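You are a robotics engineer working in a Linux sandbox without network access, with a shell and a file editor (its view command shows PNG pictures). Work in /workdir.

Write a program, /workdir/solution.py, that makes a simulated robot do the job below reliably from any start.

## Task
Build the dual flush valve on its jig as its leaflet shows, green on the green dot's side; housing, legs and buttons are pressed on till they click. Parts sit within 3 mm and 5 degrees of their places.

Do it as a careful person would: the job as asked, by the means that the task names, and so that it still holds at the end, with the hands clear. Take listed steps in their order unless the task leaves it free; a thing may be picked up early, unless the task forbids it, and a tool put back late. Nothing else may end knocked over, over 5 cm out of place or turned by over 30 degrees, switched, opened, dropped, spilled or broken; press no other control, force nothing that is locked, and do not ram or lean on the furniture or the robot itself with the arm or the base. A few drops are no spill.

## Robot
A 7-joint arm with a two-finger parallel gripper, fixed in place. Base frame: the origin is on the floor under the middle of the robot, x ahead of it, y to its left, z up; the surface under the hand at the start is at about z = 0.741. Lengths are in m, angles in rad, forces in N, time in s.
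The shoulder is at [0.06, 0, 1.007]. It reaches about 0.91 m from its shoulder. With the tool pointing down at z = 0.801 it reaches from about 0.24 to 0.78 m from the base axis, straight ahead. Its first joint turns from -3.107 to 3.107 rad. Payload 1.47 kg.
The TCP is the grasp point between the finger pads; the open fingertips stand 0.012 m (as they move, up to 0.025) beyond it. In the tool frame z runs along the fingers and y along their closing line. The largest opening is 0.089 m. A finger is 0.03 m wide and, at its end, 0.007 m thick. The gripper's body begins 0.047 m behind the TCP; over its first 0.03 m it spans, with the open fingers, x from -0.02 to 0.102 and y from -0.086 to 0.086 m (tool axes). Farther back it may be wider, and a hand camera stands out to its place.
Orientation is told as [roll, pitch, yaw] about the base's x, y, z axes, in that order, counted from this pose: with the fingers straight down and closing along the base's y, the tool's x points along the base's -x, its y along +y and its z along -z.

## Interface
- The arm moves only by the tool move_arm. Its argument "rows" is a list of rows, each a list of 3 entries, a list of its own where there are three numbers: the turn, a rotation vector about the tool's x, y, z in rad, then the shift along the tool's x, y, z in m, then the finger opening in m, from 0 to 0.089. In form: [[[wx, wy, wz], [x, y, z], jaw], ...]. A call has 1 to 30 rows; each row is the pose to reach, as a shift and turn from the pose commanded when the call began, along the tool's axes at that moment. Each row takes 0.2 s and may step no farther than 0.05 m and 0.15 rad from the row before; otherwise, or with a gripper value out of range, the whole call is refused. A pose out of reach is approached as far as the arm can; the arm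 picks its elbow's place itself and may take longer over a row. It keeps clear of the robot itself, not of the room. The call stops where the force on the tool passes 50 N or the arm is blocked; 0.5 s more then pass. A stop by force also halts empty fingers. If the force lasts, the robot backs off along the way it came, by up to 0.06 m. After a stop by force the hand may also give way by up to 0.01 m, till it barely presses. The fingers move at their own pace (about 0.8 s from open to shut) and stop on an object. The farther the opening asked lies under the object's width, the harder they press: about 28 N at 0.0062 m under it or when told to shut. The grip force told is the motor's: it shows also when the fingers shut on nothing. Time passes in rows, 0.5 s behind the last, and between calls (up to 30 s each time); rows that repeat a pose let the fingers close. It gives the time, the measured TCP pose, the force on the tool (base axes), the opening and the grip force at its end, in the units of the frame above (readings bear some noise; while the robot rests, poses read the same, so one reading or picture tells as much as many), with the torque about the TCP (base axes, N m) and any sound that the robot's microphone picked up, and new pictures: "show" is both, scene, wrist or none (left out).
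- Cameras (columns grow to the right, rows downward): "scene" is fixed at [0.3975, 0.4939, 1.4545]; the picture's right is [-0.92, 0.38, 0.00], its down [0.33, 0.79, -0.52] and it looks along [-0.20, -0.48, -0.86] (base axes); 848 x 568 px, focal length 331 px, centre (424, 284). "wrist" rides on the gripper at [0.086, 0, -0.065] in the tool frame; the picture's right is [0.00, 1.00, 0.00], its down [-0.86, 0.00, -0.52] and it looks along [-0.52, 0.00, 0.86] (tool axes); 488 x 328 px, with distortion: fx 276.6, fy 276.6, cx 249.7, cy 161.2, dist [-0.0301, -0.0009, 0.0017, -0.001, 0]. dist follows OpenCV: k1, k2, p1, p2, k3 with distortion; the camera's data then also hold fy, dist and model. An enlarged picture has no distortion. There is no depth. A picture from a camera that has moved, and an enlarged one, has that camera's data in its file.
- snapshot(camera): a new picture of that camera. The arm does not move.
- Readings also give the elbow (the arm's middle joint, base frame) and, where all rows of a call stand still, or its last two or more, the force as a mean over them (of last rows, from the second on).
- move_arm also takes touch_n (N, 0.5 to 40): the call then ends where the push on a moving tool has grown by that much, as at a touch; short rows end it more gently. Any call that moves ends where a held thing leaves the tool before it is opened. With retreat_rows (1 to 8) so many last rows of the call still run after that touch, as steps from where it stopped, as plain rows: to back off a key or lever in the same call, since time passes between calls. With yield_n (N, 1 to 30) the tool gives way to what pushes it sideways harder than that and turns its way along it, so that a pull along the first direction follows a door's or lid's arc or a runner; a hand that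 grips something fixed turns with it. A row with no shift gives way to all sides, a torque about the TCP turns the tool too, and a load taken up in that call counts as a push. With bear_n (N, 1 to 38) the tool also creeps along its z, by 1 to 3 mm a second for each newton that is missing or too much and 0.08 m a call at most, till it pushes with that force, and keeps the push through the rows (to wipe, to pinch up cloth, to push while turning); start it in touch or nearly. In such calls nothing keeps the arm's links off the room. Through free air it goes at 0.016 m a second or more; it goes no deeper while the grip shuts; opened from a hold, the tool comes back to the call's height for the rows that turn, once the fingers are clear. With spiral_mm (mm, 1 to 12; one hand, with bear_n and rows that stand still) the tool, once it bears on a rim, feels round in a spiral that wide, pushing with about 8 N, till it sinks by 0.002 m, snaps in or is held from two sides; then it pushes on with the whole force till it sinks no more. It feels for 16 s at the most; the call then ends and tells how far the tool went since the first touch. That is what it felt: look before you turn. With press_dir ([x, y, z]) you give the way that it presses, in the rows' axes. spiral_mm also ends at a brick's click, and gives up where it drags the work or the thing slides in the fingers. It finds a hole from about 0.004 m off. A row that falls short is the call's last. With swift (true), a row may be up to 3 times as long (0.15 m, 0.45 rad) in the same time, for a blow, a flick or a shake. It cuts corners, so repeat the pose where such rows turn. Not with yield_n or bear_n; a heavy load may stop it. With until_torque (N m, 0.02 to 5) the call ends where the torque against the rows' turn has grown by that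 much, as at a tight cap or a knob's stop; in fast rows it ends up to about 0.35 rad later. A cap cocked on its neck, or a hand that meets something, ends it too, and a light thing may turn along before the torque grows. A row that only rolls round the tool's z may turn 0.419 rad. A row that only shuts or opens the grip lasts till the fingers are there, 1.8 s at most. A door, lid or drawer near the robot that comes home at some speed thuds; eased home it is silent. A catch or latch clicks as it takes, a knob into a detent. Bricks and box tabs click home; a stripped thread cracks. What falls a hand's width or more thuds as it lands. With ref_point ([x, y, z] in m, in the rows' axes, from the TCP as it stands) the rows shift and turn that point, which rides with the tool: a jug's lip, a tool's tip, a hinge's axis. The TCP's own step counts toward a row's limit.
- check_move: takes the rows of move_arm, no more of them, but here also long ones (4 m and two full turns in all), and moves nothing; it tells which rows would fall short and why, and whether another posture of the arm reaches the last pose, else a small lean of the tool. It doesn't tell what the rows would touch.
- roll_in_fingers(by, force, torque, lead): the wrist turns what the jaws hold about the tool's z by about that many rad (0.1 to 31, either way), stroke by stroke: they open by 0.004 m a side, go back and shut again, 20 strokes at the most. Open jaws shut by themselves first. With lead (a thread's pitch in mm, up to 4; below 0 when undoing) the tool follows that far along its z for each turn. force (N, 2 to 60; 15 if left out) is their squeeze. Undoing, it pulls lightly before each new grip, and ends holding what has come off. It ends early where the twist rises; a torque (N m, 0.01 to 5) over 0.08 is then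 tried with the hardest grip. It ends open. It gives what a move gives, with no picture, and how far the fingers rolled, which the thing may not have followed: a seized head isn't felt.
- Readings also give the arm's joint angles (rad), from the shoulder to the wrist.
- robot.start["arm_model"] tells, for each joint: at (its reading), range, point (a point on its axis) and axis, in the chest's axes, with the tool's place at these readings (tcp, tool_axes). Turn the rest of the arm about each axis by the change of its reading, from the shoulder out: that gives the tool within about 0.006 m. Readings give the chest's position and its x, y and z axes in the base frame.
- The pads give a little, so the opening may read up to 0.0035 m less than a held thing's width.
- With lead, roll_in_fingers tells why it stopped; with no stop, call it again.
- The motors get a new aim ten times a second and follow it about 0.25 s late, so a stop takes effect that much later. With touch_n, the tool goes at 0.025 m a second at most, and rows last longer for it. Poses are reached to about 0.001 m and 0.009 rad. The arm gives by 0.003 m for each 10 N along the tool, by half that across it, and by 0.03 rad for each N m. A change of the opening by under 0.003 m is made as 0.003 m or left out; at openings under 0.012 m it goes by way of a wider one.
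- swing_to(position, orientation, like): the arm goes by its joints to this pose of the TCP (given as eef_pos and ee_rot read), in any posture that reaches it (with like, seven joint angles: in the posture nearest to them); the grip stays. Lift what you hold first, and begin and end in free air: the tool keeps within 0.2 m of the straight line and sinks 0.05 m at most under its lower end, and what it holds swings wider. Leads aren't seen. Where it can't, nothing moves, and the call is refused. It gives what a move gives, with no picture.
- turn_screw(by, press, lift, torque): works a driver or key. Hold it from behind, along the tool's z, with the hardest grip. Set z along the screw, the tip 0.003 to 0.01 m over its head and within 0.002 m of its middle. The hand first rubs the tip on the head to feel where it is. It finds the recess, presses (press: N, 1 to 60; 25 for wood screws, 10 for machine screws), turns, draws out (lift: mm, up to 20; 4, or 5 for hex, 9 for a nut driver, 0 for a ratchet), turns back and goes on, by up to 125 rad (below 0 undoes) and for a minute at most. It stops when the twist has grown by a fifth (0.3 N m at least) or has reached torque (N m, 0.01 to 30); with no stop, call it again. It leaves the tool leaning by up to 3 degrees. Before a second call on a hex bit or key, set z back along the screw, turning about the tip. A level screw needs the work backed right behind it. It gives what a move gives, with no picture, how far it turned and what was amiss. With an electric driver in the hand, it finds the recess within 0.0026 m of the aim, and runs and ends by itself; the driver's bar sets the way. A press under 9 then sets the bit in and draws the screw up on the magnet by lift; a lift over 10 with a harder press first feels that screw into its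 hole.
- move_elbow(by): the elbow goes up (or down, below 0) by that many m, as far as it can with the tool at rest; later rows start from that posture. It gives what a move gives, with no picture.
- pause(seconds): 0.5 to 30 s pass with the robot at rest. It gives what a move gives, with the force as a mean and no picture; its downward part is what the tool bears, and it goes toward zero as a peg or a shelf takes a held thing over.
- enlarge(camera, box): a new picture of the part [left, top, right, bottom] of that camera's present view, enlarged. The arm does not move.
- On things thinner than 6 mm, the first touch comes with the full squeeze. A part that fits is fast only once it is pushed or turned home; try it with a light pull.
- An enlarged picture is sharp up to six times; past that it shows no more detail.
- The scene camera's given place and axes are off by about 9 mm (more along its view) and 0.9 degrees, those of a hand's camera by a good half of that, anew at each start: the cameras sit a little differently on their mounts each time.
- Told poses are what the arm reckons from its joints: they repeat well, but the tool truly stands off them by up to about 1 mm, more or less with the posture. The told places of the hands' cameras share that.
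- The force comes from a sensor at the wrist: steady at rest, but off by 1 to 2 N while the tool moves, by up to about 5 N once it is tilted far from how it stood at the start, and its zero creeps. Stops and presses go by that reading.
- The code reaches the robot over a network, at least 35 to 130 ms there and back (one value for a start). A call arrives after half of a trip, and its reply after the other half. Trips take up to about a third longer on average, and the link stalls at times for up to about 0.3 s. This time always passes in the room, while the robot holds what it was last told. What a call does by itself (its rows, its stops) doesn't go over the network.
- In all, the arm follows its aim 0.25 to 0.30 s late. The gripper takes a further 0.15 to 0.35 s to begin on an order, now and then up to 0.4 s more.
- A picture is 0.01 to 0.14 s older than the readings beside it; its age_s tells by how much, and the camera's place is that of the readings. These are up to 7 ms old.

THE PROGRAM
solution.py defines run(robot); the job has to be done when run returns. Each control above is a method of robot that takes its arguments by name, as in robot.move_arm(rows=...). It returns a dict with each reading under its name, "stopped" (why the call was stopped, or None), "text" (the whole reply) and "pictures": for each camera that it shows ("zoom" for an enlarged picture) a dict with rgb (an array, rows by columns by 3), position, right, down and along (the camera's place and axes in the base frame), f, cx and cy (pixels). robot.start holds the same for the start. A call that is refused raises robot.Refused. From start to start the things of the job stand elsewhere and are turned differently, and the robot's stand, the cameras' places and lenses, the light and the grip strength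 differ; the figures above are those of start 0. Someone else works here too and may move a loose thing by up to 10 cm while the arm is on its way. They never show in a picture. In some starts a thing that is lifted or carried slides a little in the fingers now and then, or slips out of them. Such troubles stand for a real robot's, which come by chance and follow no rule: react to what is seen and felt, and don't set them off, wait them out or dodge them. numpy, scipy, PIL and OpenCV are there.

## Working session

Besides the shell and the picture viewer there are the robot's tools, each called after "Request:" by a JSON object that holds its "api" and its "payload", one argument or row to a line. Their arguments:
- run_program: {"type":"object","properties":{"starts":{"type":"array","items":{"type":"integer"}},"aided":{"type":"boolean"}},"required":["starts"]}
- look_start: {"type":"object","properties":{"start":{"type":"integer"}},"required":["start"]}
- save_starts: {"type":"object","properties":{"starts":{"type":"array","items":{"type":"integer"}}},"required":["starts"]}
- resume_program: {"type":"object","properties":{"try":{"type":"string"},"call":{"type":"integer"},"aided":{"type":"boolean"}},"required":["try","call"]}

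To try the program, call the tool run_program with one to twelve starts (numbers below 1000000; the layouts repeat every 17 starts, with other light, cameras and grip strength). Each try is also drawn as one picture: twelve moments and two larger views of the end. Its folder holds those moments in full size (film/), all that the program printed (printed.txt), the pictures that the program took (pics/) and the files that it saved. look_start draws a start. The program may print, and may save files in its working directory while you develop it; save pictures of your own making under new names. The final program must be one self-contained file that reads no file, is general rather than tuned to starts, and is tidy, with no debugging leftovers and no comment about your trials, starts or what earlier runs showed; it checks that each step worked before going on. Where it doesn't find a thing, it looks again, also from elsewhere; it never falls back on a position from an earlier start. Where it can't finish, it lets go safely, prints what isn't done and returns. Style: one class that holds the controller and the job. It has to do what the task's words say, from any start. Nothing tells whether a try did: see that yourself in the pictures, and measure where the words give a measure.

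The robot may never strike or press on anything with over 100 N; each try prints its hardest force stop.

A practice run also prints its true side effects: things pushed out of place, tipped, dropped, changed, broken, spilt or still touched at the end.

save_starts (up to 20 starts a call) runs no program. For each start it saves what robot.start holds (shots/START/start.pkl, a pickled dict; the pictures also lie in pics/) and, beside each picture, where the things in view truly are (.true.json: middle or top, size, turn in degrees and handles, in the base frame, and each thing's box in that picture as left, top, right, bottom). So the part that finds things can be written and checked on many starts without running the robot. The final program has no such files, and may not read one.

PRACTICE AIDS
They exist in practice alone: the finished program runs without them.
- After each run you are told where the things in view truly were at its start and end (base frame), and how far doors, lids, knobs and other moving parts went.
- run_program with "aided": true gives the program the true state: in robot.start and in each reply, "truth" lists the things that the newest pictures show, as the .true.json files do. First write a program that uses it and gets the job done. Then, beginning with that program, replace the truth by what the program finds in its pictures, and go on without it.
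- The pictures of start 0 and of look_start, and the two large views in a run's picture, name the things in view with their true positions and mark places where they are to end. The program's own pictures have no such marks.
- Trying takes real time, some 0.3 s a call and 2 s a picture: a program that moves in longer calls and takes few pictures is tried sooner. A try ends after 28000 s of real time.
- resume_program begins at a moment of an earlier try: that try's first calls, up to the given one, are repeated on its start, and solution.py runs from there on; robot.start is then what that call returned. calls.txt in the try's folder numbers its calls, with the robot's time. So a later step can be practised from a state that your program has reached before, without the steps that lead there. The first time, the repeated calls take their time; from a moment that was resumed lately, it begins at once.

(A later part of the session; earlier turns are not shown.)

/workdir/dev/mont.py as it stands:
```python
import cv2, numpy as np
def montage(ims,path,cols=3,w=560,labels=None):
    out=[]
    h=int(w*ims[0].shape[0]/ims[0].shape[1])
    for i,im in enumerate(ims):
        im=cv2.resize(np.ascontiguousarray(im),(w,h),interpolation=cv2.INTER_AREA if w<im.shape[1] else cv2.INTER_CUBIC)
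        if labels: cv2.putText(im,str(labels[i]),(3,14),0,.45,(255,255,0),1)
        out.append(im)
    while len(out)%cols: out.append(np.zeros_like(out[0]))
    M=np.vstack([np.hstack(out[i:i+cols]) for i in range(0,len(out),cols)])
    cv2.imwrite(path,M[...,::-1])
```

View /workdir/dev/a.png

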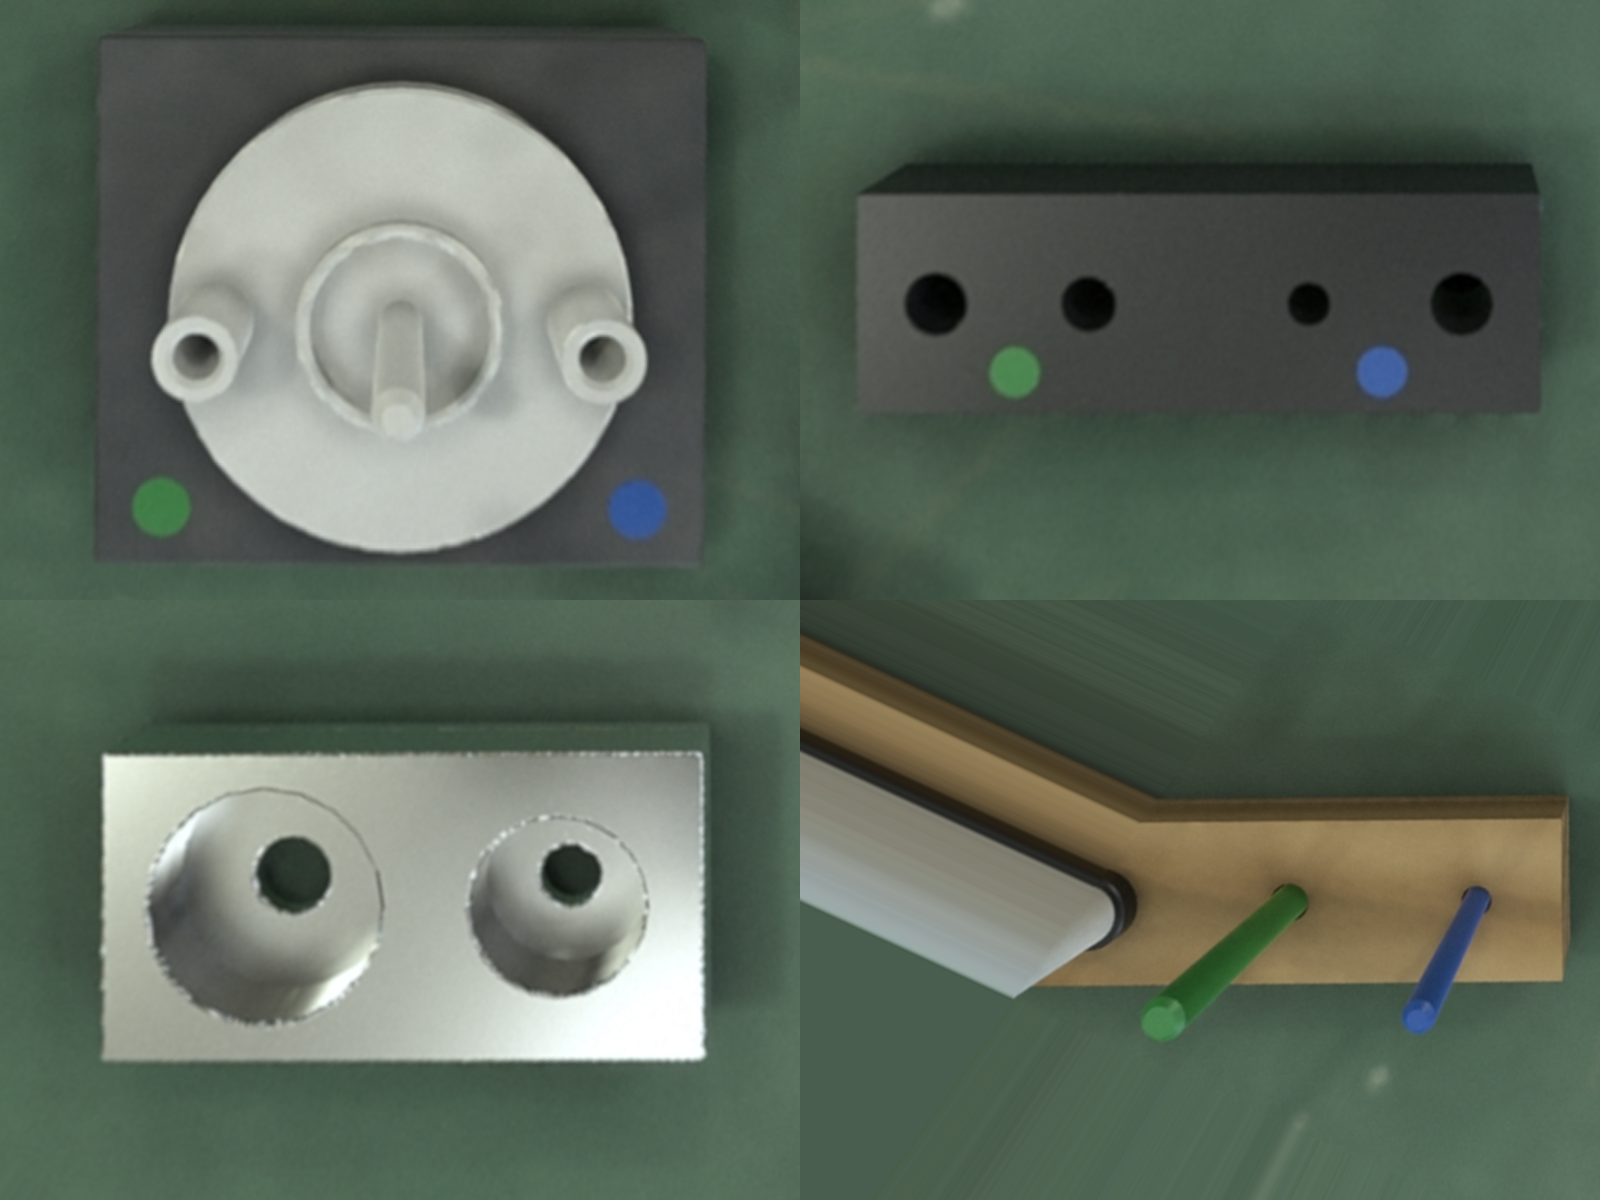

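```bash
cd /workdir
cat > dev/explore2.py <<'E'
import numpy as np, pickle
from scipy.spatial.transform import Rotation as Rot
R0=np.diag([-1.,1,-1])
def wrap(a): return (a+np.pi)%(2*np.pi)-np.pi
def tool(yaw,pitch=0.): return Rot.from_euler('z',yaw).as_matrix()@Rot.from_euler('y',pitch).as_matrix()@R0
az=lambda q: np.arctan2(q[1],q[0]-.06)
class X:
    def __init__(s,robot):
        s.r=robot; s.log=[]; s.T={}; s.take(robot.start,'start'); s.jaw=0.089; s.cp=s.p.copy(); s.cR=s.R.copy()
    def take(s,r,tag):
        s.log.append((tag,dict(r)))
        for t in r.get('truth',[]): s.T[t['name']]=t
        if 'eef_pos' in r:
            s.last=r; s.p=np.array(r['eef_pos']); s.R=Rot.from_euler('xyz',r['ee_rot']).as_matrix()@R0
        return r
    def go(s,p,yaw,pitch=0.,jaw=None,tag='',**kw):
        if jaw is not None: s.jaw=jaw
        p=np.array(p,float); _,p0,y0=Rot.from_matrix(s.cR@R0).as_euler('xyz')
        w0=wrap(y0-az(s.p)-np.pi)
        q7=s.last['joint angles'][6]
        if abs(w0+q7)>np.pi: w0-=2*np.pi*np.sign(w0)
        w1=wrap(yaw-az(p)-np.pi)
        dy=w1-w0+az(p)-az(s.p)
        n=int(max(np.linalg.norm(p-s.cp)/.04,(abs(dy)+abs(pitch-p0))/.13,1)+.999)
        P=[(s.cp+(p-s.cp)*(i+1)/n,tool(y0+dy*(i+1)/n,p0+(pitch-p0)*(i+1)/n)) for i in range(n)]
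        P+=P[-1:]*(2 if jaw is None else 7)
        while P:
            c,P=P[:20],P[20:]
            rows=[[Rot.from_matrix(s.cR.T@R).as_rotvec().tolist(),(s.cR.T@(q-s.cp)).tolist(),s.jaw] for q,R in c]
            r=s.take(s.r.move_arm(rows=rows,**kw),tag); s.cp,s.cR=c[-1]
        s.out.write(f"{tag} err {np.round((s.p-p)*1000,1)} {np.round(Rot.from_matrix(s.R@tool(yaw,pitch).T).as_rotvec()*1000,1)} q {r['joint angles']} {r['stopped']} t {r['time_s']} {r['wrist_force']}\n")
        if r['stopped']: s.cp=s.p.copy(); s.out.write(r['text']+'\n')
        return r
    def zoom(s,box,tag,cam='wrist'):
        try: return s.take(s.r.enlarge(camera=cam,box=box),tag)
        except s.r.Refused as e: print('refused',e)
    def survey(s,a,tag,quad):
        u=np.array([np.cos(a),np.sin(a)])
        s.go(np.r_[[.06,0]+.48*u,1.09],a+np.pi,.544,tag=tag)
        s.zoom([0,0,488,328],tag+' full')
        if quad:
            for b in ([0,0,250,168],[238,0,488,168],[0,160,250,328],[238,160,488,328]): s.zoom(b,tag+' quad')
def run(robot):
    s=X(robot); s.out=open('log.txt','w')
    s.go(np.r_[s.p[:2],1.09],0,tag='up',jaw=0.)
    a0=az(s.p)
    for d in (0,.6,-.6,1.2):
        s.survey(a0+d,'sweep',False)
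        if 'valve base' in s.T: break
    b=s.T['valve base']; z0=b['foot_top_z'][0]; c=np.array(b['centre'][:2]); jy=np.radians(b['yaw'])
    for d in (-.55,0,.55):
        s.survey(az(c)+d,'survey',True)
    s.go(np.r_[c,1.06],jy,tag='over')
    for h,k,j in ((.15,0,0.),(.2,-.5,.03),(.15,-1,.06),(.27,-1.25,.089)):
        s.go(np.r_[c,z0+max(h,.2)],jy+k*np.pi,tag='jig',jaw=j)
        s.go(np.r_[c,z0+h],jy+k*np.pi,tag='jig')
        s.zoom([0,0,488,328],'jig full')
        s.zoom([90,30,410,245] if h<.2 else [125,30,375,198],'jig zoom')
        s.zoom([190,195,310,276] if j<.01 else [140,180,360,328] if j<.07 else [80,100,420,328],'fingers')
        if h<.2: s.go(np.r_[c,z0+.2],jy+k*np.pi,tag='jig')
    s.go(np.r_[c,z0+.2],jy-np.pi,tag='touch',jaw=0.)
    s.go(np.r_[c,z0+.112],jy-np.pi,tag='touch')
    s.go(np.r_[c,z0+.095],jy-np.pi,tag='touch',touch_n=3)
    s.take(robot.pause(seconds=1),'touched')
    s.go(np.r_[c,z0+.112],jy-np.pi,tag='after')
    s.go(np.r_[c,z0+.2],jy-np.pi,tag='after')
    s.go(np.r_[c,z0+.112],jy-np.pi,tag='after')
    pickle.dump(s.log,open('log.pkl','wb')); s.out.close()
E
cp dev/explore2.py solution.py
```

```text
(no output)
```

Request:
{"api": "run_program", "payload": {
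  "starts": [1],
  "aided": true
}}

```text
start 1: the program ran to its end; ended at 60 s after 54 calls; force stops 0; side effects: none; picture: runs/004_start1/film.png
truly, at the start (base frame, m): seal ring middle [0.256, 0.439, 0.748], turned 172.0 degrees; plunger tube middle [0.098, 0.585, 0.787], turned 162.0 degrees; yellow float middle [0.216, 0.653, 0.759], turned 2.0 degrees; ring weight middle [0.396, 0.355, 0.75], turned -111.0 degrees; black bridge middle [0.488, 0.211, 0.752], turned 13.0 degrees; green push rod middle [0.607, 0.273, 0.786], turned -54.0 degrees; blue push rod middle [0.634, 0.235, 0.786], turned -54.0 degrees; button bezel middle [0.314, 0.311, 0.751], turned -13.0 degrees; valve housing middle [0.305, 0.568, 0.777], turned 33.0 degrees; bridge leg middle [0.554, 0.348, 0.812], turned -54.0 degrees; bridge leg middle [0.581, 0.31, 0.812], turned -54.0 degrees; large flush button middle [0.785, 0.343, 0.756], turned 123.0 degrees; small flush button middle [0.59, 0.402, 0.756], turned -73.0 degrees; drilled block middle [0.594, 0.291, 0.756], turned -54.0 degrees
truly, at the end (base frame, m): seal ring middle [0.256, 0.439, 0.748], turned 172.0 degrees; plunger tube middle [0.098, 0.585, 0.787], turned 162.0 degrees; yellow float middle [0.216, 0.653, 0.759], turned 2.0 degrees; ring weight middle [0.396, 0.355, 0.75], turned -111.0 degrees; black bridge middle [0.488, 0.211, 0.752], turned 13.0 degrees; green push rod middle [0.607, 0.273, 0.786], turned -54.0 degrees; button bezel middle [0.314, 0.311, 0.751], turned -13.0 degrees; valve housing middle [0.305, 0.568, 0.777], turned 33.0 degrees; bridge leg middle [0.554, 0.348, 0.812], turned -54.0 degrees; bridge leg middle [0.581, 0.31, 0.812], turned -54.0 degrees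; valve base middle [0.452, 0.468, 0.784], turned -43.0 degrees; drilled block middle [0.594, 0.291, 0.756], turned -54.0 degrees; leaflet middle [0.451, 0.736, 0.877], turned -45.0 degrees; bench vice screw bar middle [0.721, 0.521, 0.91], turned to 0.0 degrees (shut 0.0, open 200.0); bench vice jaw middle [0.772, 0.575, 0.934], slid to 0.0 (shut 0.0, open 0.08)
truly, parts that move: bench vice screw bar turns from 0 (shut) to 200 (open) degrees: 0 at the start, 0 to 0 on the way, 0 at the end; brown spares box right front ear turns from 90 (shut) to 0 (open) degrees: -0 at the start, -0 to -0 on the way, -0 at the end; brown spares box right side turns from 90 (shut) to 0 (open) degrees: -0 at the start, -0 to -0 on the way, -0 at the end; bench vice jaw slides from 0 (shut) to 80 (open) mm: 0 at the start, 0 to 0 on the way, 0 at the end
```

```bash
cd /workdir; cat runs/004_start1/log.txt | cut -c1-170; cd dev; python3 -c "
import pickle
from mont import *
L=pickle.load(open('../runs/004_start1/log.pkl','rb'))
Z=[(t,r['pictures']['zoom']) for t,r in L if 'zoom' in r.get('pictures',{}) and 'quad' not in t and t!='jig full']
montage([z['rgb'] for t,z in Z],'a.png',3,440,[t+' %d'%z['f'] for t,z in Z])
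print([(z['f'],z['cx'],z['cy'],z['rgb'].shape) for t,z in Z][:6])
"
```

```text
up err [-0.2  0.   0.3] [ 0. -2.  0.] q [1.417, -0.836, -0.796, 2.087, -0.565, 1.689, -2.4] None t 2.2 [0.0, -0.1, -0.2]
sweep err [ 0.4 -0.   0. ] [ 1.4 -3.8  4.6] q [0.623, -0.428, -0.419, 2.279, -0.29, 0.721, 0.208] None t 9.4 [0.0, 1.5, 0.0]
sweep err [ 0.4  0.1 -0.2] [ 2.7 -2.9 -0.9] q [0.997, -0.4, -0.222, 2.286, -0.152, 0.702, 0.112] None t 12.1 [0.0, 0.9, -0.2]
survey err [ 0.3 -0.   0.1] [ 2.8 -0.1  2.6] q [0.726, -0.414, -0.354, 2.278, -0.237, 0.717, 0.173] None t 14.4 [0.2, 1.3, -0.1]
survey err [-0.4 -0.2 -0.3] [-1.1 -1.3 -2. ] q [1.037, -0.393, -0.143, 2.285, -0.099, 0.703, 0.075] None t 17.1 [0.3, 0.7, -0.1]
survey err [-0.4 -0.2 -0.2] [-1.6 -4.1 -5.5] q [1.353, -0.387, 0.066, 2.283, 0.033, 0.703, -0.019] None t 19.9 [0.4, 0.0, 0.0]
over err [ 0.5 -0.5  0.1] [ 2.2 -2.  -0.5] q [1.103, 0.532, -0.37, 1.08, 0.185, 1.555, -1.613] None t 23.6 [0.0, -0.1, 0.0]
jig err [ 0.2 -0.3 -0.1] [1.4 1.5 0.5] q [1.157, 0.529, -0.382, 1.426, 0.202, 1.225, -1.637] None t 26.2 [0.2, -0.1, -0.1]
jig err [ 0.1 -0.2 -0.3] [0.  0.  0.5] q [1.148, 0.567, -0.358, 1.511, 0.213, 1.103, -1.644] None t 27.6 [0.2, -0.2, 0.0]
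jig err [-0.3  0.3 -0.2] [ 1.4  1.5 -1.5] q [1.138, 0.525, -0.353, 1.426, 0.187, 1.223, -1.625] None t 29.3 [0.0, 0.0, -0.1]
jig err [ 0.2  0.1 -0.3] [ 4.3 -1.3  3.3] q [1.337, 0.581, -0.637, 1.422, 0.353, 1.25, -0.155] None t 33.9 [0.1, 0.1, 0.0]
jig err [ 0.2  0.1 -0.3] [ 4.3 -1.3  3.3] q [1.337, 0.581, -0.637, 1.422, 0.353, 1.25, -0.155] None t 35.1 [0.2, -0.1, -0.1]
jig err [-0.2  0.   0.1] [ 0.1 -2.8 -2.1] q [1.508, 0.684, -0.915, 1.408, 0.543, 1.311, 1.318] None t 39.9 [0.1, -0.1, 0.0]
jig err [ 0.5  0.  -0.2] [ 0.1 -2.8 -2.1] q [1.504, 0.723, -0.874, 1.491, 0.574, 1.197, 1.293] None t 41.3 [0.1, 0.0, 0.0]
jig err [0.3 0.  0.3] [ 0.1 -2.8 -2.1] q [1.511, 0.688, -0.923, 1.407, 0.55, 1.314, 1.314] None t 42.9 [-0.2, -0.1, -0.2]
jig err [ 0.1 -0.1  0. ] [2.  0.1 2.3] q [1.508, 0.703, -1.04, 1.223, 0.595, 1.52, 2.096] None t 46.3 [0.0, 0.0, -0.1]
jig err [ 0.1 -0.1  0. ] [2.  0.1 2.3] q [1.508, 0.703, -1.04, 1.223, 0.595, 1.52, 2.096] None t 47.5 [0.0, 0.0, 0.0]
touch err [ 0.1 -0.2  0.1] [ 0.   0.  -0.1] q [1.499, 0.681, -0.906, 1.405, 0.538, 1.312, 1.319] None t 51.1 [0.1, 0.0, -0.1]
touch err [ 0.1 -0.5  0. ] [ 0.   0.  -0.1] q [1.504, 0.773, -0.859, 1.531, 0.625, 1.129, 1.264] None t 52.8 [-0.1, -0.1, -0.1]
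touch err [ 0.6 -0.3  9.2] [-1.5  1.4 -0.1] q [1.497, 0.784, -0.848, 1.536, 0.63, 1.114, 1.26] stopped in row 1: the force on the tool changed by as much as was asked; th
time_s: 54.1
eef_pos: [0.4526, 0.4677, 0.8482]
ee_rot: [0.002, 0.0, 2.391]
wrist_force: [0.0, -0.6, 0.8]
ft_torque: [0.03, 0.02, 0.0]
grip_width: 0.0
grasp_force: 23.0
joint angles: [1.497, 0.784, -0.848, 1.536, 0.63, 1.114, 1.26]
elbow: [0.1161, 0.228, 1.1899]
joints allow a turn about the tool's z of: [1.92, -4.712]
chest position: [0.0001, -0.0001, 1.0071]
chest axes: [[1.0, 0.0, 0.0], [0.0, 1.0, 0.0], [0.0, 0.0, 1.0]]
stopped in row 1: the force on the tool changed by as much as was asked; the commanded pose now lies on the row's line, as far along as the tool got
after err [-0.5  0.4  0.1] [ 0.   0.  -0.1] q [1.503, 0.771, -0.853, 1.531, 0.62, 1.127, 1.267] None t 56.9 [0.2, 0.0, -0.1]
after err [-0.3  0.6  0.2] [ 0.   0.  -0.1] q [1.492, 0.674, -0.89, 1.407, 0.525, 1.307, 1.326] None t 58.5 [-0.1, 0.0, 0.1]
after err [-0.3  0.6 -0.1] [ 0.   0.  -0.1] q [1.501, 0.771, -0.852, 1.531, 0.62, 1.126, 1.269] None t 60.1 [-0.1, 0.0, 0.2]
[(265.5, 248.9, 161.7, (327, 488, 3)), (265.5, 248.9, 161.7, (327, 488, 3)), (265.5, 248.9, 161.7, (327, 488, 3)), (265.5, 248.9, 161.7, (327, 488, 3)), (265.5, 248.9, 161.7, (327, 488, 3)), (413.5, 242.9, 200.7, (327, 488, 3))]
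```

View /workdir/dev/a.png

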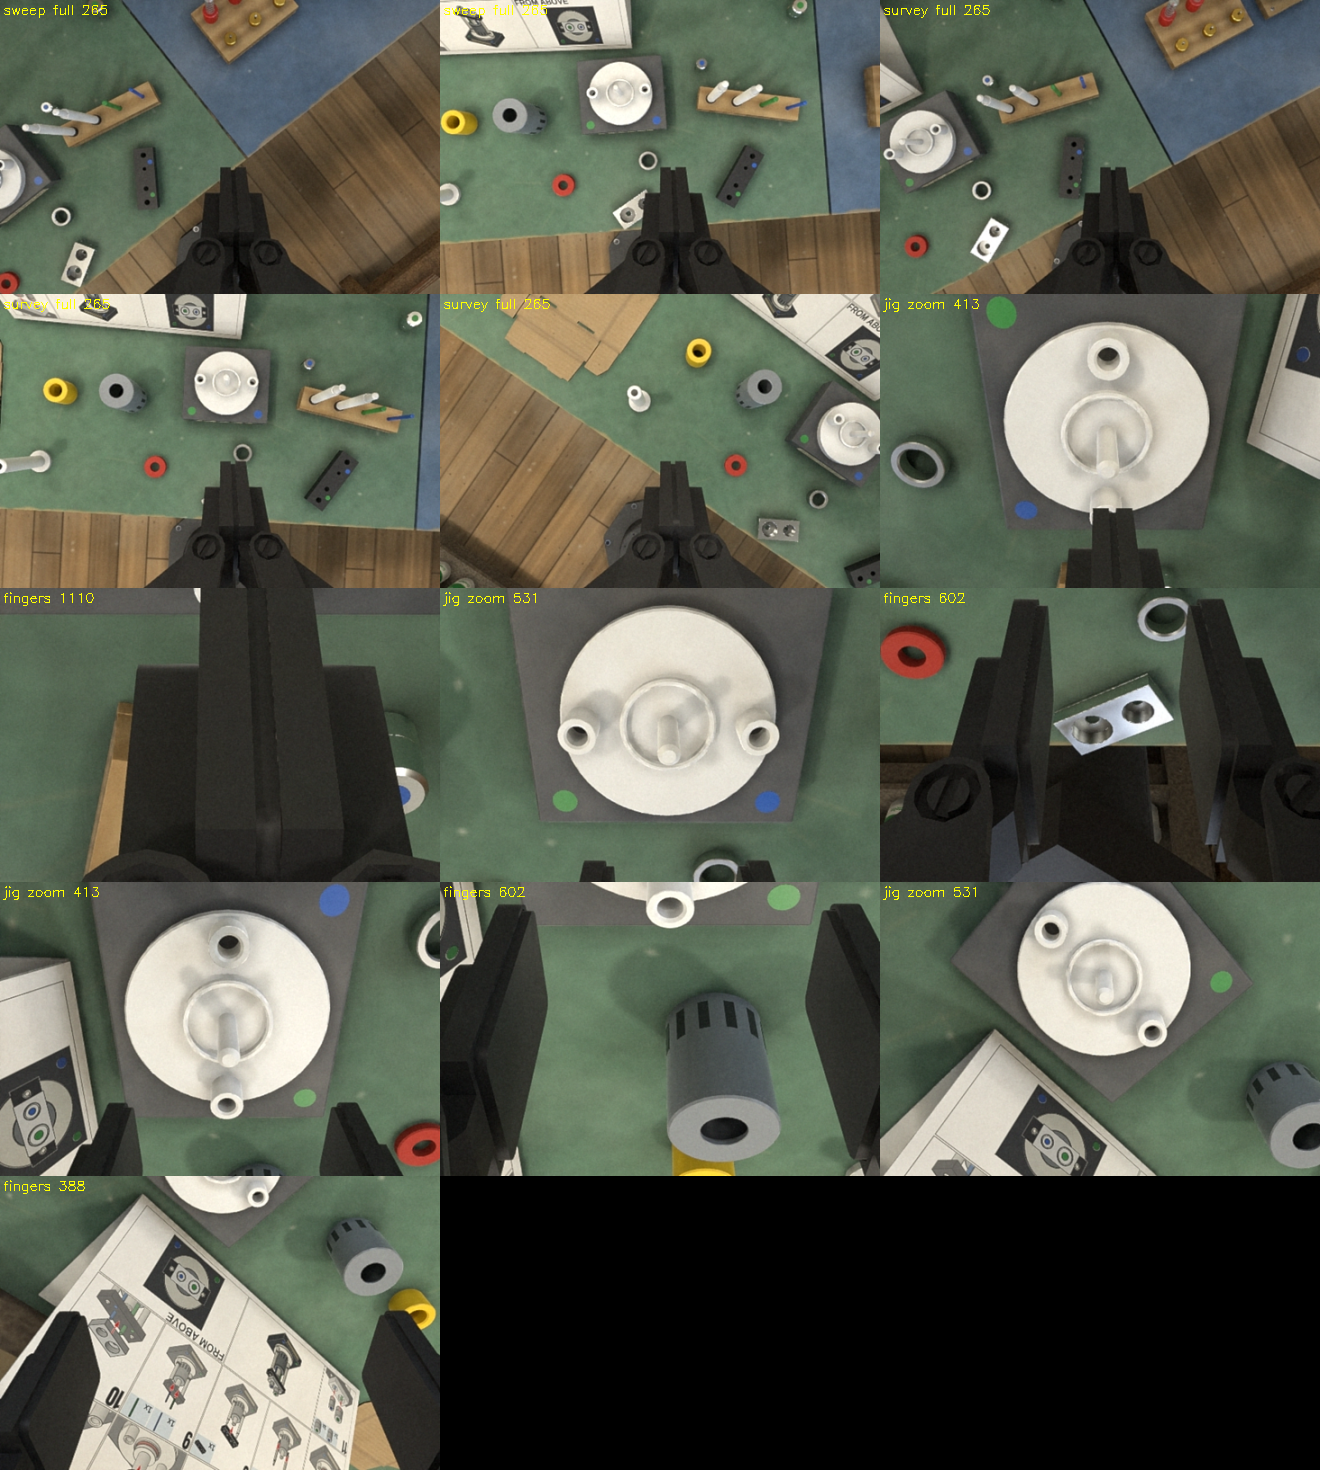

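```bash
cd /workdir && sed -i 's|\[.06,0\]+.48\*u,1.09\]|[.06,0]+.54*u,1.13]|; s|tag=.up.,jaw=0.)|tag="up")|; s|\[190,195,310,276\]|[190,165,310,246]|; s|\[140,180,360,328\]|[130,160,370,322]|' dev/explore2.py && cp dev/explore2.py solution.py
```

```text
(no output)
```

Request:
{"api": "run_program", "payload": {
  "starts": [0,2,3,4,5,6,7,8],
  "aided": true
}}

```text
start 0: the program ran to its end; ended at 56 s after 52 calls; force stops 0; side effects: none; picture: runs/005_start0/film.png
truly, at the start (base frame, m): seal ring middle [0.032, 0.496, 0.745], turned -77.0 degrees; plunger tube middle [0.208, 0.304, 0.783], turned 24.0 degrees; yellow float middle [0.149, 0.533, 0.756], turned -125.0 degrees; ring weight middle [0.194, 0.383, 0.747], turned -28.0 degrees; black bridge middle [0.666, 0.421, 0.749], turned -21.0 degrees; green push rod middle [0.53, 0.338, 0.782], turned -47.0 degrees; blue push rod middle [0.561, 0.305, 0.782], turned -47.0 degrees; button bezel middle [0.417, 0.298, 0.747], turned 146.0 degrees; valve housing middle [0.24, 0.585, 0.773], turned -54.0 degrees; bridge leg middle [0.467, 0.406, 0.809], turned -47.0 degrees; bridge leg middle [0.499, 0.372, 0.809], turned -47.0 degrees; large flush button middle [0.515, 0.506, 0.753], turned 168.0 degrees; small flush button middle [0.285, 0.365, 0.753], turned 104.0 degrees; valve base middle [0.334, 0.458, 0.781], turned -41.0 degrees; drilled block middle [0.514, 0.355, 0.752], turned -47.0 degrees; bench vice screw bar middle [0.601, 0.521, 0.907], turned to 0.0 degrees (shut 0.0, open 200.0)
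truly, at the end (base frame, m): seal ring middle [0.032, 0.496, 0.745], turned -77.0 degrees; yellow float middle [0.149, 0.533, 0.756], turned -125.0 degrees; ring weight middle [0.194, 0.383, 0.747], turned -28.0 degrees; black bridge middle [0.666, 0.421, 0.749], turned -21.0 degrees; green push rod middle [0.53, 0.338, 0.782], turned -47.0 degrees; blue push rod middle [0.561, 0.305, 0.782], turned -47.0 degrees; button bezel middle [0.417, 0.298, 0.747], turned 146.0 degrees; valve housing middle [0.24, 0.585, 0.773], turned -54.0 degrees; bridge leg middle [0.467, 0.406, 0.809], turned -47.0 degrees; bridge leg middle [0.499, 0.372, 0.809], turned -47.0 degrees; large flush button middle [0.515, 0.506, 0.753], turned 168.0 degrees; small flush button middle [0.285, 0.365, 0.753], turned 104.0 degrees; valve base middle [0.334, 0.458, 0.781], turned -41.0 degrees; drilled block middle [0.514, 0.355, 0.752], turned -47.0 degrees; leaflet middle [0.35, 0.707, 0.873], turned -41.0 degrees; bench vice screw bar middle [0.601, 0.521, 0.907], turned to 0.0 degrees (shut 0.0, open 200.0)
truly, parts that move: bench vice screw bar turns from 0 (shut) to 200 (open) degrees: 0 at the start, 0 to 0 on the way, 0 at the end; bench vice jaw slides from 0 (shut) to 80 (open) mm: 0 at the start, 0 to 0 on the way, 0 at the end; brown spares box right front ear turns from 90 (shut) to 0 (open) degrees: -0 at the start, -0 to -0 on the way, -0 at the end; brown spares box right side turns from 90 (shut) to 0 (open) degrees: -0 at the start, -0 to -0 on the way, -0 at the end

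start 2: the program ran to its end; ended at 59 s after 52 calls; force stops 0; side effects: none; picture: runs/005_start2/film.png
truly, at the start (base frame, m): seal ring middle [0.204, 0.457, 0.735], turned -168.0 degrees; plunger tube middle [0.341, 0.632, 0.773], turned -173.0 degrees; yellow float middle [0.292, 0.536, 0.746], turned 168.0 degrees; ring weight middle [0.398, 0.29, 0.737], turned 7.0 degrees; black bridge middle [0.683, 0.437, 0.739], turned 146.0 degrees; green push rod middle [0.634, 0.309, 0.772], turned -43.0 degrees; blue push rod middle [0.667, 0.278, 0.772], turned -43.0 degrees; button bezel middle [0.324, 0.397, 0.737], turned -29.0 degrees; valve housing middle [0.217, 0.682, 0.763], turned -28.0 degrees; bridge leg middle [0.567, 0.372, 0.799], turned -43.0 degrees; bridge leg middle [0.6, 0.341, 0.799], turned -43.0 degrees; large flush button middle [0.536, 0.219, 0.743], turned 53.0 degrees; small flush button middle [0.332, 0.314, 0.743], turned 109.0 degrees; drilled block middle [0.617, 0.325, 0.742], turned -43.0 degrees; valve base middle [0.429, 0.488, 0.771], turned -41.0 degrees
truly, at the end (base frame, m): seal ring middle [0.204, 0.457, 0.735], turned -168.0 degrees; plunger tube middle [0.341, 0.632, 0.773], turned -173.0 degrees; yellow float middle [0.292, 0.536, 0.746], turned 168.0 degrees; ring weight middle [0.398, 0.29, 0.737], turned 7.0 degrees; black bridge middle [0.683, 0.437, 0.739], turned 146.0 degrees; button bezel middle [0.324, 0.397, 0.737], turned -29.0 degrees; valve housing middle [0.217, 0.682, 0.763], turned -28.0 degrees; bridge leg middle [0.567, 0.372, 0.799], turned -43.0 degrees; bridge leg middle [0.6, 0.341, 0.799], turned -43.0 degrees; large flush button middle [0.536, 0.219,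 0.743], turned 53.0 degrees; small flush button middle [0.332, 0.314, 0.743], turned 109.0 degrees; valve base middle [0.429, 0.488, 0.771], turned -41.0 degrees; leaflet middle [0.474, 0.712, 0.864], turned -39.0 degrees; drilled block middle [0.617, 0.325, 0.742], turned -43.0 degrees; bench vice screw bar middle [0.696, 0.551, 0.897], turned to 0.0 degrees (shut 0.0, open 200.0); bench vice jaw middle [0.745, 0.607, 0.921], slid to 0.0 (shut 0.0, open 0.08)
truly, parts that move: bench vice screw bar turns from 0 (shut) to 200 (open) degrees: 0 at the start, 0 to 0 on the way, 0 at the end; brown spares box right front ear turns from 90 (shut) to 0 (open) degrees: -0 at the start, -0 to -0 on the way, -0 at the end; bench vice jaw slides from 0 (shut) to 80 (open) mm: 0 at the start, 0 to 0 on the way, 0 at the end

start 3: the program ran to its end; ended at 57 s after 52 calls; force stops 0; side effects: none; picture: runs/005_start3/film.png
truly, at the start (base frame, m): seal ring middle [0.246, 0.532, 0.75], turned -172.0 degrees; plunger tube middle [0.32, 0.587, 0.789], turned 121.0 degrees; yellow float middle [0.165, 0.481, 0.761], turned -19.0 degrees; ring weight middle [0.326, 0.351, 0.752], turned 152.0 degrees; black bridge middle [0.291, 0.264, 0.754], turned 147.0 degrees; green push rod middle [0.637, 0.367, 0.787], turned -44.0 degrees; blue push rod middle [0.67, 0.336, 0.787], turned -44.0 degrees; button bezel middle [0.49, 0.237, 0.752], turned -161.0 degrees; valve housing middle [0.138, 0.631, 0.778], turned -26.0 degrees; bridge leg middle [0.57, 0.431, 0.814], turned -44.0 degrees; bridge leg middle [0.603, 0.399, 0.814], turned -44.0 degrees; large flush button middle [0.38, 0.28, 0.758], turned -120.0 degrees; small flush button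 middle [0.493, 0.147, 0.758], turned 113.0 degrees; valve base middle [0.419, 0.423, 0.786], turned -49.0 degrees; leaflet middle [0.439, 0.68, 0.879], turned -47.0 degrees; brown spares box right front ear middle [0.03, 0.669, 0.747], turned to -0.0 degrees (shut 90.0, open 0.0)
truly, at the end (base frame, m): seal ring middle [0.246, 0.532, 0.75], turned -172.0 degrees; plunger tube middle [0.32, 0.587, 0.789], turned 121.0 degrees; yellow float middle [0.165, 0.481, 0.761], turned -19.0 degrees; ring weight middle [0.326, 0.351, 0.752], turned 152.0 degrees; black bridge middle [0.291, 0.264, 0.754], turned 147.0 degrees; green push rod middle [0.637, 0.367, 0.787], turned -44.0 degrees; blue push rod middle [0.67, 0.336, 0.787], turned -44.0 degrees; button bezel middle [0.49, 0.237, 0.752], turned -161.0 degrees; valve housing middle [0.138, 0.631, 0.778], turned -26.0 degrees; bridge leg middle [0.57, 0.431, 0.814], turned -44.0 degrees; bridge leg middle [0.603, 0.399, 0.814], turned -44.0 degrees; large flush button middle [0.38, 0.28, 0.758], turned -120.0 degrees; small flush button middle [0.493, 0.147, 0.758], turned 113.0 degrees; valve base middle [0.419, 0.423, 0.786], turned -49.0 degrees; drilled block middle [0.62, 0.383, 0.757], turned -44.0 degrees; leaflet middle [0.439, 0.68, 0.879], turned -47.0 degrees
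truly, parts that move: brown spares box right front ear turns from 90 (shut) to 0 (open) degrees: -0 at the start, -0 to -0 on the way, -0 at the end; bench vice screw bar turns from 0 (shut) to 200 (open) degrees: 0 at the start, 0 to 0 on the way, 0 at the end; bench vice jaw slides from 0 (shut) to 80 (open) mm: 0 at the start, 0 to 0 on the way, 0 at the end; brown spares box right side turns from 90 (shut) to 0 (open) degrees: -0 at the start, -0 to -0 on the way, -0 at the end

start 4: the program ran to its end; ended at 61 s after 55 calls; force stops 0; side effects: none; picture: runs/005_start4/film.png
truly, at the start (base frame, m): seal ring middle [0.136, 0.359, 0.734], turned 134.0 degrees; plunger tube middle [0.237, 0.467, 0.773], turned -84.0 degrees; yellow float middle [0.17, 0.602, 0.745], turned -60.0 degrees; ring weight middle [0.062, 0.571, 0.736], turned 141.0 degrees; black bridge middle [0.459, 0.186, 0.738], turned -163.0 degrees; green push rod middle [0.596, 0.286, 0.772], turned -39.0 degrees; blue push rod middle [0.632, 0.257, 0.772], turned -39.0 degrees; button bezel middle [0.283, 0.244, 0.737], turned -86.0 degrees; valve housing middle [0.099, 0.435, 0.763], turned 60.0 degrees; bridge leg middle [0.524, 0.344, 0.798], turned -39.0 degrees; bridge leg middle [0.56, 0.315, 0.798], turned -39.0 degrees; large flush button middle [0.474, 0.08, 0.742], turned 125.0 degrees; small flush button middle [0.593, 0.466, 0.742], turned 135.0 degrees; brown spares box right front ear middle [-0.04, 0.587, 0.732], turned to -0.0 degrees (shut 90.0, open 0.0); brown spares box right side middle [0.022, 0.654, 0.732], turned to -0.0 degrees (shut 90.0, open 0.0); brown spares box wall top middle [-0.129, 0.637, 0.732], turned to -0.0 degrees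 (shut 90.0, open 0.0)
truly, at the end (base frame, m): seal ring middle [0.136, 0.359, 0.734], turned 134.0 degrees; plunger tube middle [0.237, 0.467, 0.773], turned -84.0 degrees; yellow float middle [0.17, 0.602, 0.745], turned -60.0 degrees; ring weight middle [0.062, 0.571, 0.736], turned 141.0 degrees; black bridge middle [0.459, 0.186, 0.738], turned -163.0 degrees; green push rod middle [0.596, 0.286, 0.772], turned -39.0 degrees; blue push rod middle [0.632, 0.257, 0.772], turned -39.0 degrees; button bezel middle [0.283, 0.244, 0.737], turned -86.0 degrees; valve housing middle [0.099, 0.435, 0.763], turned 60.0 degrees; bridge leg middle [0.524, 0.344, 0.798], turned -39.0 degrees; bridge leg middle [0.56, 0.315, 0.798], turned -39.0 degrees; large flush button middle [0.474, 0.08, 0.742], turned 125.0 degrees; small flush button middle [0.593, 0.466, 0.742], turned 135.0 degrees; valve base middle [0.373, 0.385, 0.77], turned -43.0 degrees; drilled block middle [0.578, 0.3, 0.742], turned -39.0 degrees; leaflet middle [0.364, 0.646, 0.863], turned -42.0 degrees
truly, parts that move: brown spares box right front ear turns from 90 (shut) to 0 (open) degrees: -0 at the start, -0 to -0 on the way, -0 at the end; brown spares box right side turns from 90 (shut) to 0 (open) degrees: -0 at the start, -0 to -0 on the way, -0 at the end; brown spares box wall top turns from 90 (shut) to 0 (open) degrees: -0 at the start, -0 to -0 on the way, -0 at the end; brown spares box front wall turns from 90 (shut) to 0 (open) degrees: -0 at the start, -0 to -0 on the way, -0 at the end; bench vice screw bar turns from 0 (shut) to 200 (open) degrees: 0 at the start, 0 to 0 on the way, 0 at the end; bench vice jaw slides from 0 (shut) to 80 (open) mm: 0 at the start, 0 to 0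 on the way, 0 at the end

start 5: the program ran to its end; ended at 61 s after 52 calls; force stops 0; side effects: none; picture: runs/005_start5/film.png
truly, at the start (base frame, m): seal ring middle [0.309, 0.291, 0.738], turned -146.0 degrees; plunger tube middle [0.259, 0.506, 0.776], turned -123.0 degrees; yellow float middle [0.261, 0.421, 0.749], turned -149.0 degrees; ring weight middle [0.362, 0.481, 0.74], turned -152.0 degrees; black bridge middle [0.374, 0.205, 0.742], turned 65.0 degrees; green push rod middle [0.67, 0.261, 0.775], turned -54.0 degrees; blue push rod middle [0.697, 0.224, 0.775], turned -54.0 degrees; button bezel middle [0.524, 0.137, 0.74], turned -70.0 degrees; valve housing middle [0.315, 0.571, 0.766], turned 88.0 degrees; bridge leg middle [0.616, 0.336, 0.802], turned -54.0 degrees; bridge leg middle [0.643, 0.299, 0.802], turned -54.0 degrees; large flush button middle [0.449, 0.071, 0.746], turned -33.0 degrees; small flush button middle [0.661, 0.151, 0.746], turned 33.0 degrees; valve base middle [0.44, 0.384, 0.774], turned -48.0 degrees; drilled block middle [0.657, 0.28, 0.745], turned -54.0 degrees; bench vice screw bar middle [0.713, 0.416, 0.9], turned to 0.0 degrees (shut 0.0, open 200.0)
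truly, at the end (base frame, m): seal ring middle [0.309, 0.291, 0.738], turned -146.0 degrees; plunger tube middle [0.259, 0.506, 0.776], turned -123.0 degrees; yellow float middle [0.261, 0.421, 0.749], turned -149.0 degrees; ring weight middle [0.362, 0.481, 0.74], turned -152.0 degrees; black bridge middle [0.374, 0.205, 0.742], turned 65.0 degrees; button bezel middle [0.524, 0.137, 0.74], turned -70.0 degrees; valve housing middle [0.315, 0.571, 0.766], turned 88.0 degrees; large flush button middle [0.449, 0.071, 0.746], turned -33.0 degrees; valve base middle [0.44, 0.384, 0.774], turned -48.0 degrees; leaflet middle [0.51, 0.627, 0.866], turned -48.0 degrees; drilled block middle [0.657, 0.28, 0.745], turned -54.0 degrees; bench vice screw bar middle [0.713, 0.416, 0.9], turned to 0.0 degrees (shut 0.0, open 200.0); bench vice jaw middle [0.768, 0.466, 0.924], slid to 0.0 (shut 0.0, open 0.08)
truly, parts that move: bench vice screw bar turns from 0 (shut) to 200 (open) degrees: 0 at the start, 0 to 0 on the way, 0 at the end; bench vice jaw slides from 0 (shut) to 80 (open) mm: 0 at the start, 0 to 0 on the way, 0 at the end; brown spares box right side turns from 90 (shut) to 0 (open) degrees: -0 at the start, -0 to -0 on the way, -0 at the end; brown spares box right front ear turns from 90 (shut) to 0 (open) degrees: -0 at the start, -0 to -0 on the way, -0 at the end

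start 6: the program ran to its end; ended at 56 s after 52 calls; force stops 0; side effects: none; picture: runs/005_start6/film.png
truly, at the start (base frame, m): seal ring middle [0.578, 0.254, 0.744], turned -9.0 degrees; plunger tube middle [0.564, 0.325, 0.783], turned 88.0 degrees; yellow float middle [0.467, 0.443, 0.755], turned 140.0 degrees; ring weight middle [0.326, 0.385, 0.746], turned -165.0 degrees; black bridge middle [0.454, -0.071, 0.748], turned -151.0 degrees; green push rod middle [0.622, -0.119, 0.782], turned -106.0 degrees; blue push rod middle [0.609, -0.164, 0.782], turned -106.0 degrees; button bezel middle [0.362, 0.148, 0.747], turned -143.0 degrees; valve housing middle [0.333, 0.305, 0.773], turned -53.0 degrees; bridge leg middle [0.646, -0.031, 0.808], turned -106.0 degrees; bridge leg middle [0.634, -0.075, 0.808], turned -106.0 degrees; large flush button middle [0.349, 0.027, 0.752], turned -9.0 degrees; small flush button middle [0.405, -0.212, 0.752], turned 37.0 degrees; drilled block middle [0.628, -0.097, 0.752], turned -106.0 degrees; valve base middle [0.537, 0.096, 0.78], turned -86.0 degrees; bench vice screw bar middle [0.77, -0.05, 0.906], turned to 0.0 degrees (shut 0.0, open 200.0)
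truly, at the end (base frame, m): seal ring middle [0.578, 0.254, 0.744], turned -9.0 degrees; plunger tube middle [0.564, 0.325, 0.783], turned 88.0 degrees; yellow float middle [0.467, 0.443, 0.755], turned 140.0 degrees; ring weight middle [0.326, 0.385, 0.746], turned -165.0 degrees; black bridge middle [0.454, -0.071, 0.748], turned -151.0 degrees; green push rod middle [0.622, -0.119, 0.782], turned -106.0 degrees; blue push rod middle [0.609, -0.164, 0.782], turned -106.0 degrees; button bezel middle [0.362, 0.148, 0.747], turned -143.0 degrees; valve housing middle [0.333, 0.305, 0.773], turned -53.0 degrees; large flush button middle [0.349, 0.027, 0.752], turned -9.0 degrees; small flush button middle [0.405, -0.212, 0.752], turned 37.0 degrees; valve base middle [0.537, 0.096, 0.78], turned -86.0 degrees; drilled block middle [0.628, -0.097, 0.752], turned -106.0 degrees; leaflet middle [0.744, 0.228, 0.873], turned -87.0 degrees; bench vice screw bar middle [0.77, -0.05, 0.906], turned to 0.0 degrees (shut 0.0, open 200.0); bench vice jaw middle [0.844, -0.045, 0.93], slid to 0.0 (shut 0.0, open 0.08)
truly, parts that move: bench vice screw bar turns from 0 (shut) to 200 (open) degrees: 0 at the start, 0 to 0 on the way, 0 at the end; bench vice jaw slides from 0 (shut) to 80 (open) mm: 0 at the start, 0 to 0 on the way, 0 at the end; brown spares box right side turns from 90 (shut) to 0 (open) degrees: -0 at the start, -0 to -0 on the way, -0 at the end; brown spares box right front ear turns from 90 (shut) to 0 (open) degrees: -0 at the start, -0 to -0 on the way, -0 at the end; brown spares box right back ear turns from 90 (shut) to 0 (open) degrees: 0 at the start, 0 to 0 on the way, 0 at the end

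start 7: the program ran to its end; ended at 56 s after 52 calls; force stops 0; side effects: none; picture: runs/005_start7/film.png
truly, at the start (base frame, m): seal ring middle [0.419, 0.292, 0.751], turned 8.0 degrees; plunger tube middle [0.258, 0.678, 0.79], turned 4.0 degrees; yellow float middle [0.313, 0.57, 0.762], turned 121.0 degrees; ring weight middle [0.435, 0.573, 0.753], turned -38.0 degrees; black bridge middle [0.544, 0.294, 0.755], turned -129.0 degrees; green push rod middle [0.697, 0.318, 0.789], turned -30.0 degrees; blue push rod middle [0.737, 0.295, 0.789], turned -30.0 degrees; button bezel middle [0.593, 0.19, 0.754], turned -27.0 degrees; valve housing middle [0.346, 0.474, 0.78], turned -31.0 degrees; bridge leg middle [0.617, 0.364, 0.815], turned -30.0 degrees; bridge leg middle [0.657, 0.341, 0.815], turned -30.0 degrees; large flush button middle [0.68, 0.125, 0.759], turned -73.0 degrees; small flush button middle [0.645, 0.241, 0.759], turned 88.0 degrees
truly, at the end (base frame, m): seal ring middle [0.419, 0.292, 0.751], turned 8.0 degrees; plunger tube middle [0.258, 0.678, 0.79], turned 4.0 degrees; yellow float middle [0.313, 0.57, 0.762], turned 121.0 degrees; ring weight middle [0.435, 0.573, 0.753], turned -38.0 degrees; black bridge middle [0.544, 0.294, 0.755], turned -129.0 degrees; green push rod middle [0.697, 0.318, 0.789], turned -30.0 degrees; blue push rod middle [0.737, 0.295, 0.789], turned -30.0 degrees; button bezel middle [0.593, 0.19, 0.754], turned -27.0 degrees; valve housing middle [0.346, 0.474, 0.78], turned -31.0 degrees; bridge leg middle [0.617, 0.364, 0.815], turned -30.0 degrees; bridge leg middle [0.657, 0.341, 0.815], turned -30.0 degrees; large flush button middle [0.68, 0.125, 0.759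], turned -73.0 degrees; small flush button middle [0.645, 0.241, 0.759], turned 88.0 degrees; valve base middle [0.507, 0.432, 0.787], turned -45.0 degrees; drilled block middle [0.677, 0.329, 0.759], turned -30.0 degrees; leaflet middle [0.541, 0.693, 0.88], turned -47.0 degrees
truly, parts that move: bench vice screw bar turns from 0 (shut) to 200 (open) degrees: 0 at the start, 0 to 0 on the way, 0 at the end; brown spares box right front ear turns from 90 (shut) to 0 (open) degrees: -0 at the start, -0 to -0 on the way, -0 at the end; brown spares box right side turns from 90 (shut) to 0 (open) degrees: -0 at the start, -0 to -0 on the way, -0 at the end

start 8: the program ran to its end; ended at 63 s after 55 calls; force stops 0; side effects: none; picture: runs/005_start8/film.png
truly, at the start (base frame, m): seal ring middle [0.302, 0.451, 0.751], turned -57.0 degrees; plunger tube middle [0.292, 0.634, 0.789], turned -99.0 degrees; yellow float middle [0.226, 0.416, 0.762], turned -59.0 degrees; ring weight middle [0.231, 0.514, 0.753], turned -164.0 degrees; black bridge middle [0.52, 0.238, 0.755], turned -152.0 degrees; green push rod middle [0.579, 0.4, 0.788], turned -55.0 degrees; blue push rod middle [0.606, 0.362, 0.788], turned -55.0 degrees; button bezel middle [0.409, 0.332, 0.753], turned -131.0 degrees; valve housing middle [0.166, 0.561, 0.779], turned 164.0 degrees; bridge leg middle [0.527, 0.476, 0.815], turned -55.0 degrees; bridge leg middle [0.553, 0.438, 0.815], turned -55.0 degrees; large flush button middle [0.421, 0.252, 0.759], turned 72.0 degrees; small flush button middle [0.73, 0.429, 0.759], turned 94.0 degrees; brown spares box right front ear middle [-0.015, 0.742, 0.748], turned to -0.0 degrees (shut 90.0, open 0.0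)
truly, at the end (base frame, m): seal ring middle [0.302, 0.451, 0.751], turned -57.0 degrees; plunger tube middle [0.292, 0.634, 0.789], turned -99.0 degrees; yellow float middle [0.226, 0.416, 0.762], turned -59.0 degrees; ring weight middle [0.231, 0.514, 0.753], turned -164.0 degrees; black bridge middle [0.52, 0.238, 0.755], turned -152.0 degrees; green push rod middle [0.579, 0.4, 0.788], turned -55.0 degrees; blue push rod middle [0.606, 0.362, 0.788], turned -55.0 degrees; button bezel middle [0.409, 0.332, 0.753], turned -131.0 degrees; valve housing middle [0.166, 0.561, 0.779], turned 164.0 degrees; bridge leg middle [0.527, 0.476, 0.815], turned -55.0 degrees; bridge leg middle [0.553, 0.438, 0.815], turned -55.0 degrees; large flush button middle [0.421, 0.252, 0.759], turned 72.0 degrees; small flush button middle [0.73, 0.429, 0.759], turned 94.0 degrees; valve base middle [0.397, 0.537, 0.787], turned -43.0 degrees; drilled block middle [0.566, 0.419, 0.758], turned -55.0 degrees; leaflet middle [0.403, 0.804, 0.879], turned -40.0 degrees
truly, parts that move: brown spares box right front ear turns from 90 (shut) to 0 (open) degrees: -0 at the start, -0 to -0 on the way, -0 at the end; bench vice screw bar turns from 0 (shut) to 200 (open) degrees: 0 at the start, 0 to 0 on the way, 0 at the end; bench vice jaw slides from 0 (shut) to 80 (open) mm: 0 at the start, 0 to 0 on the way, 0 at the end
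```

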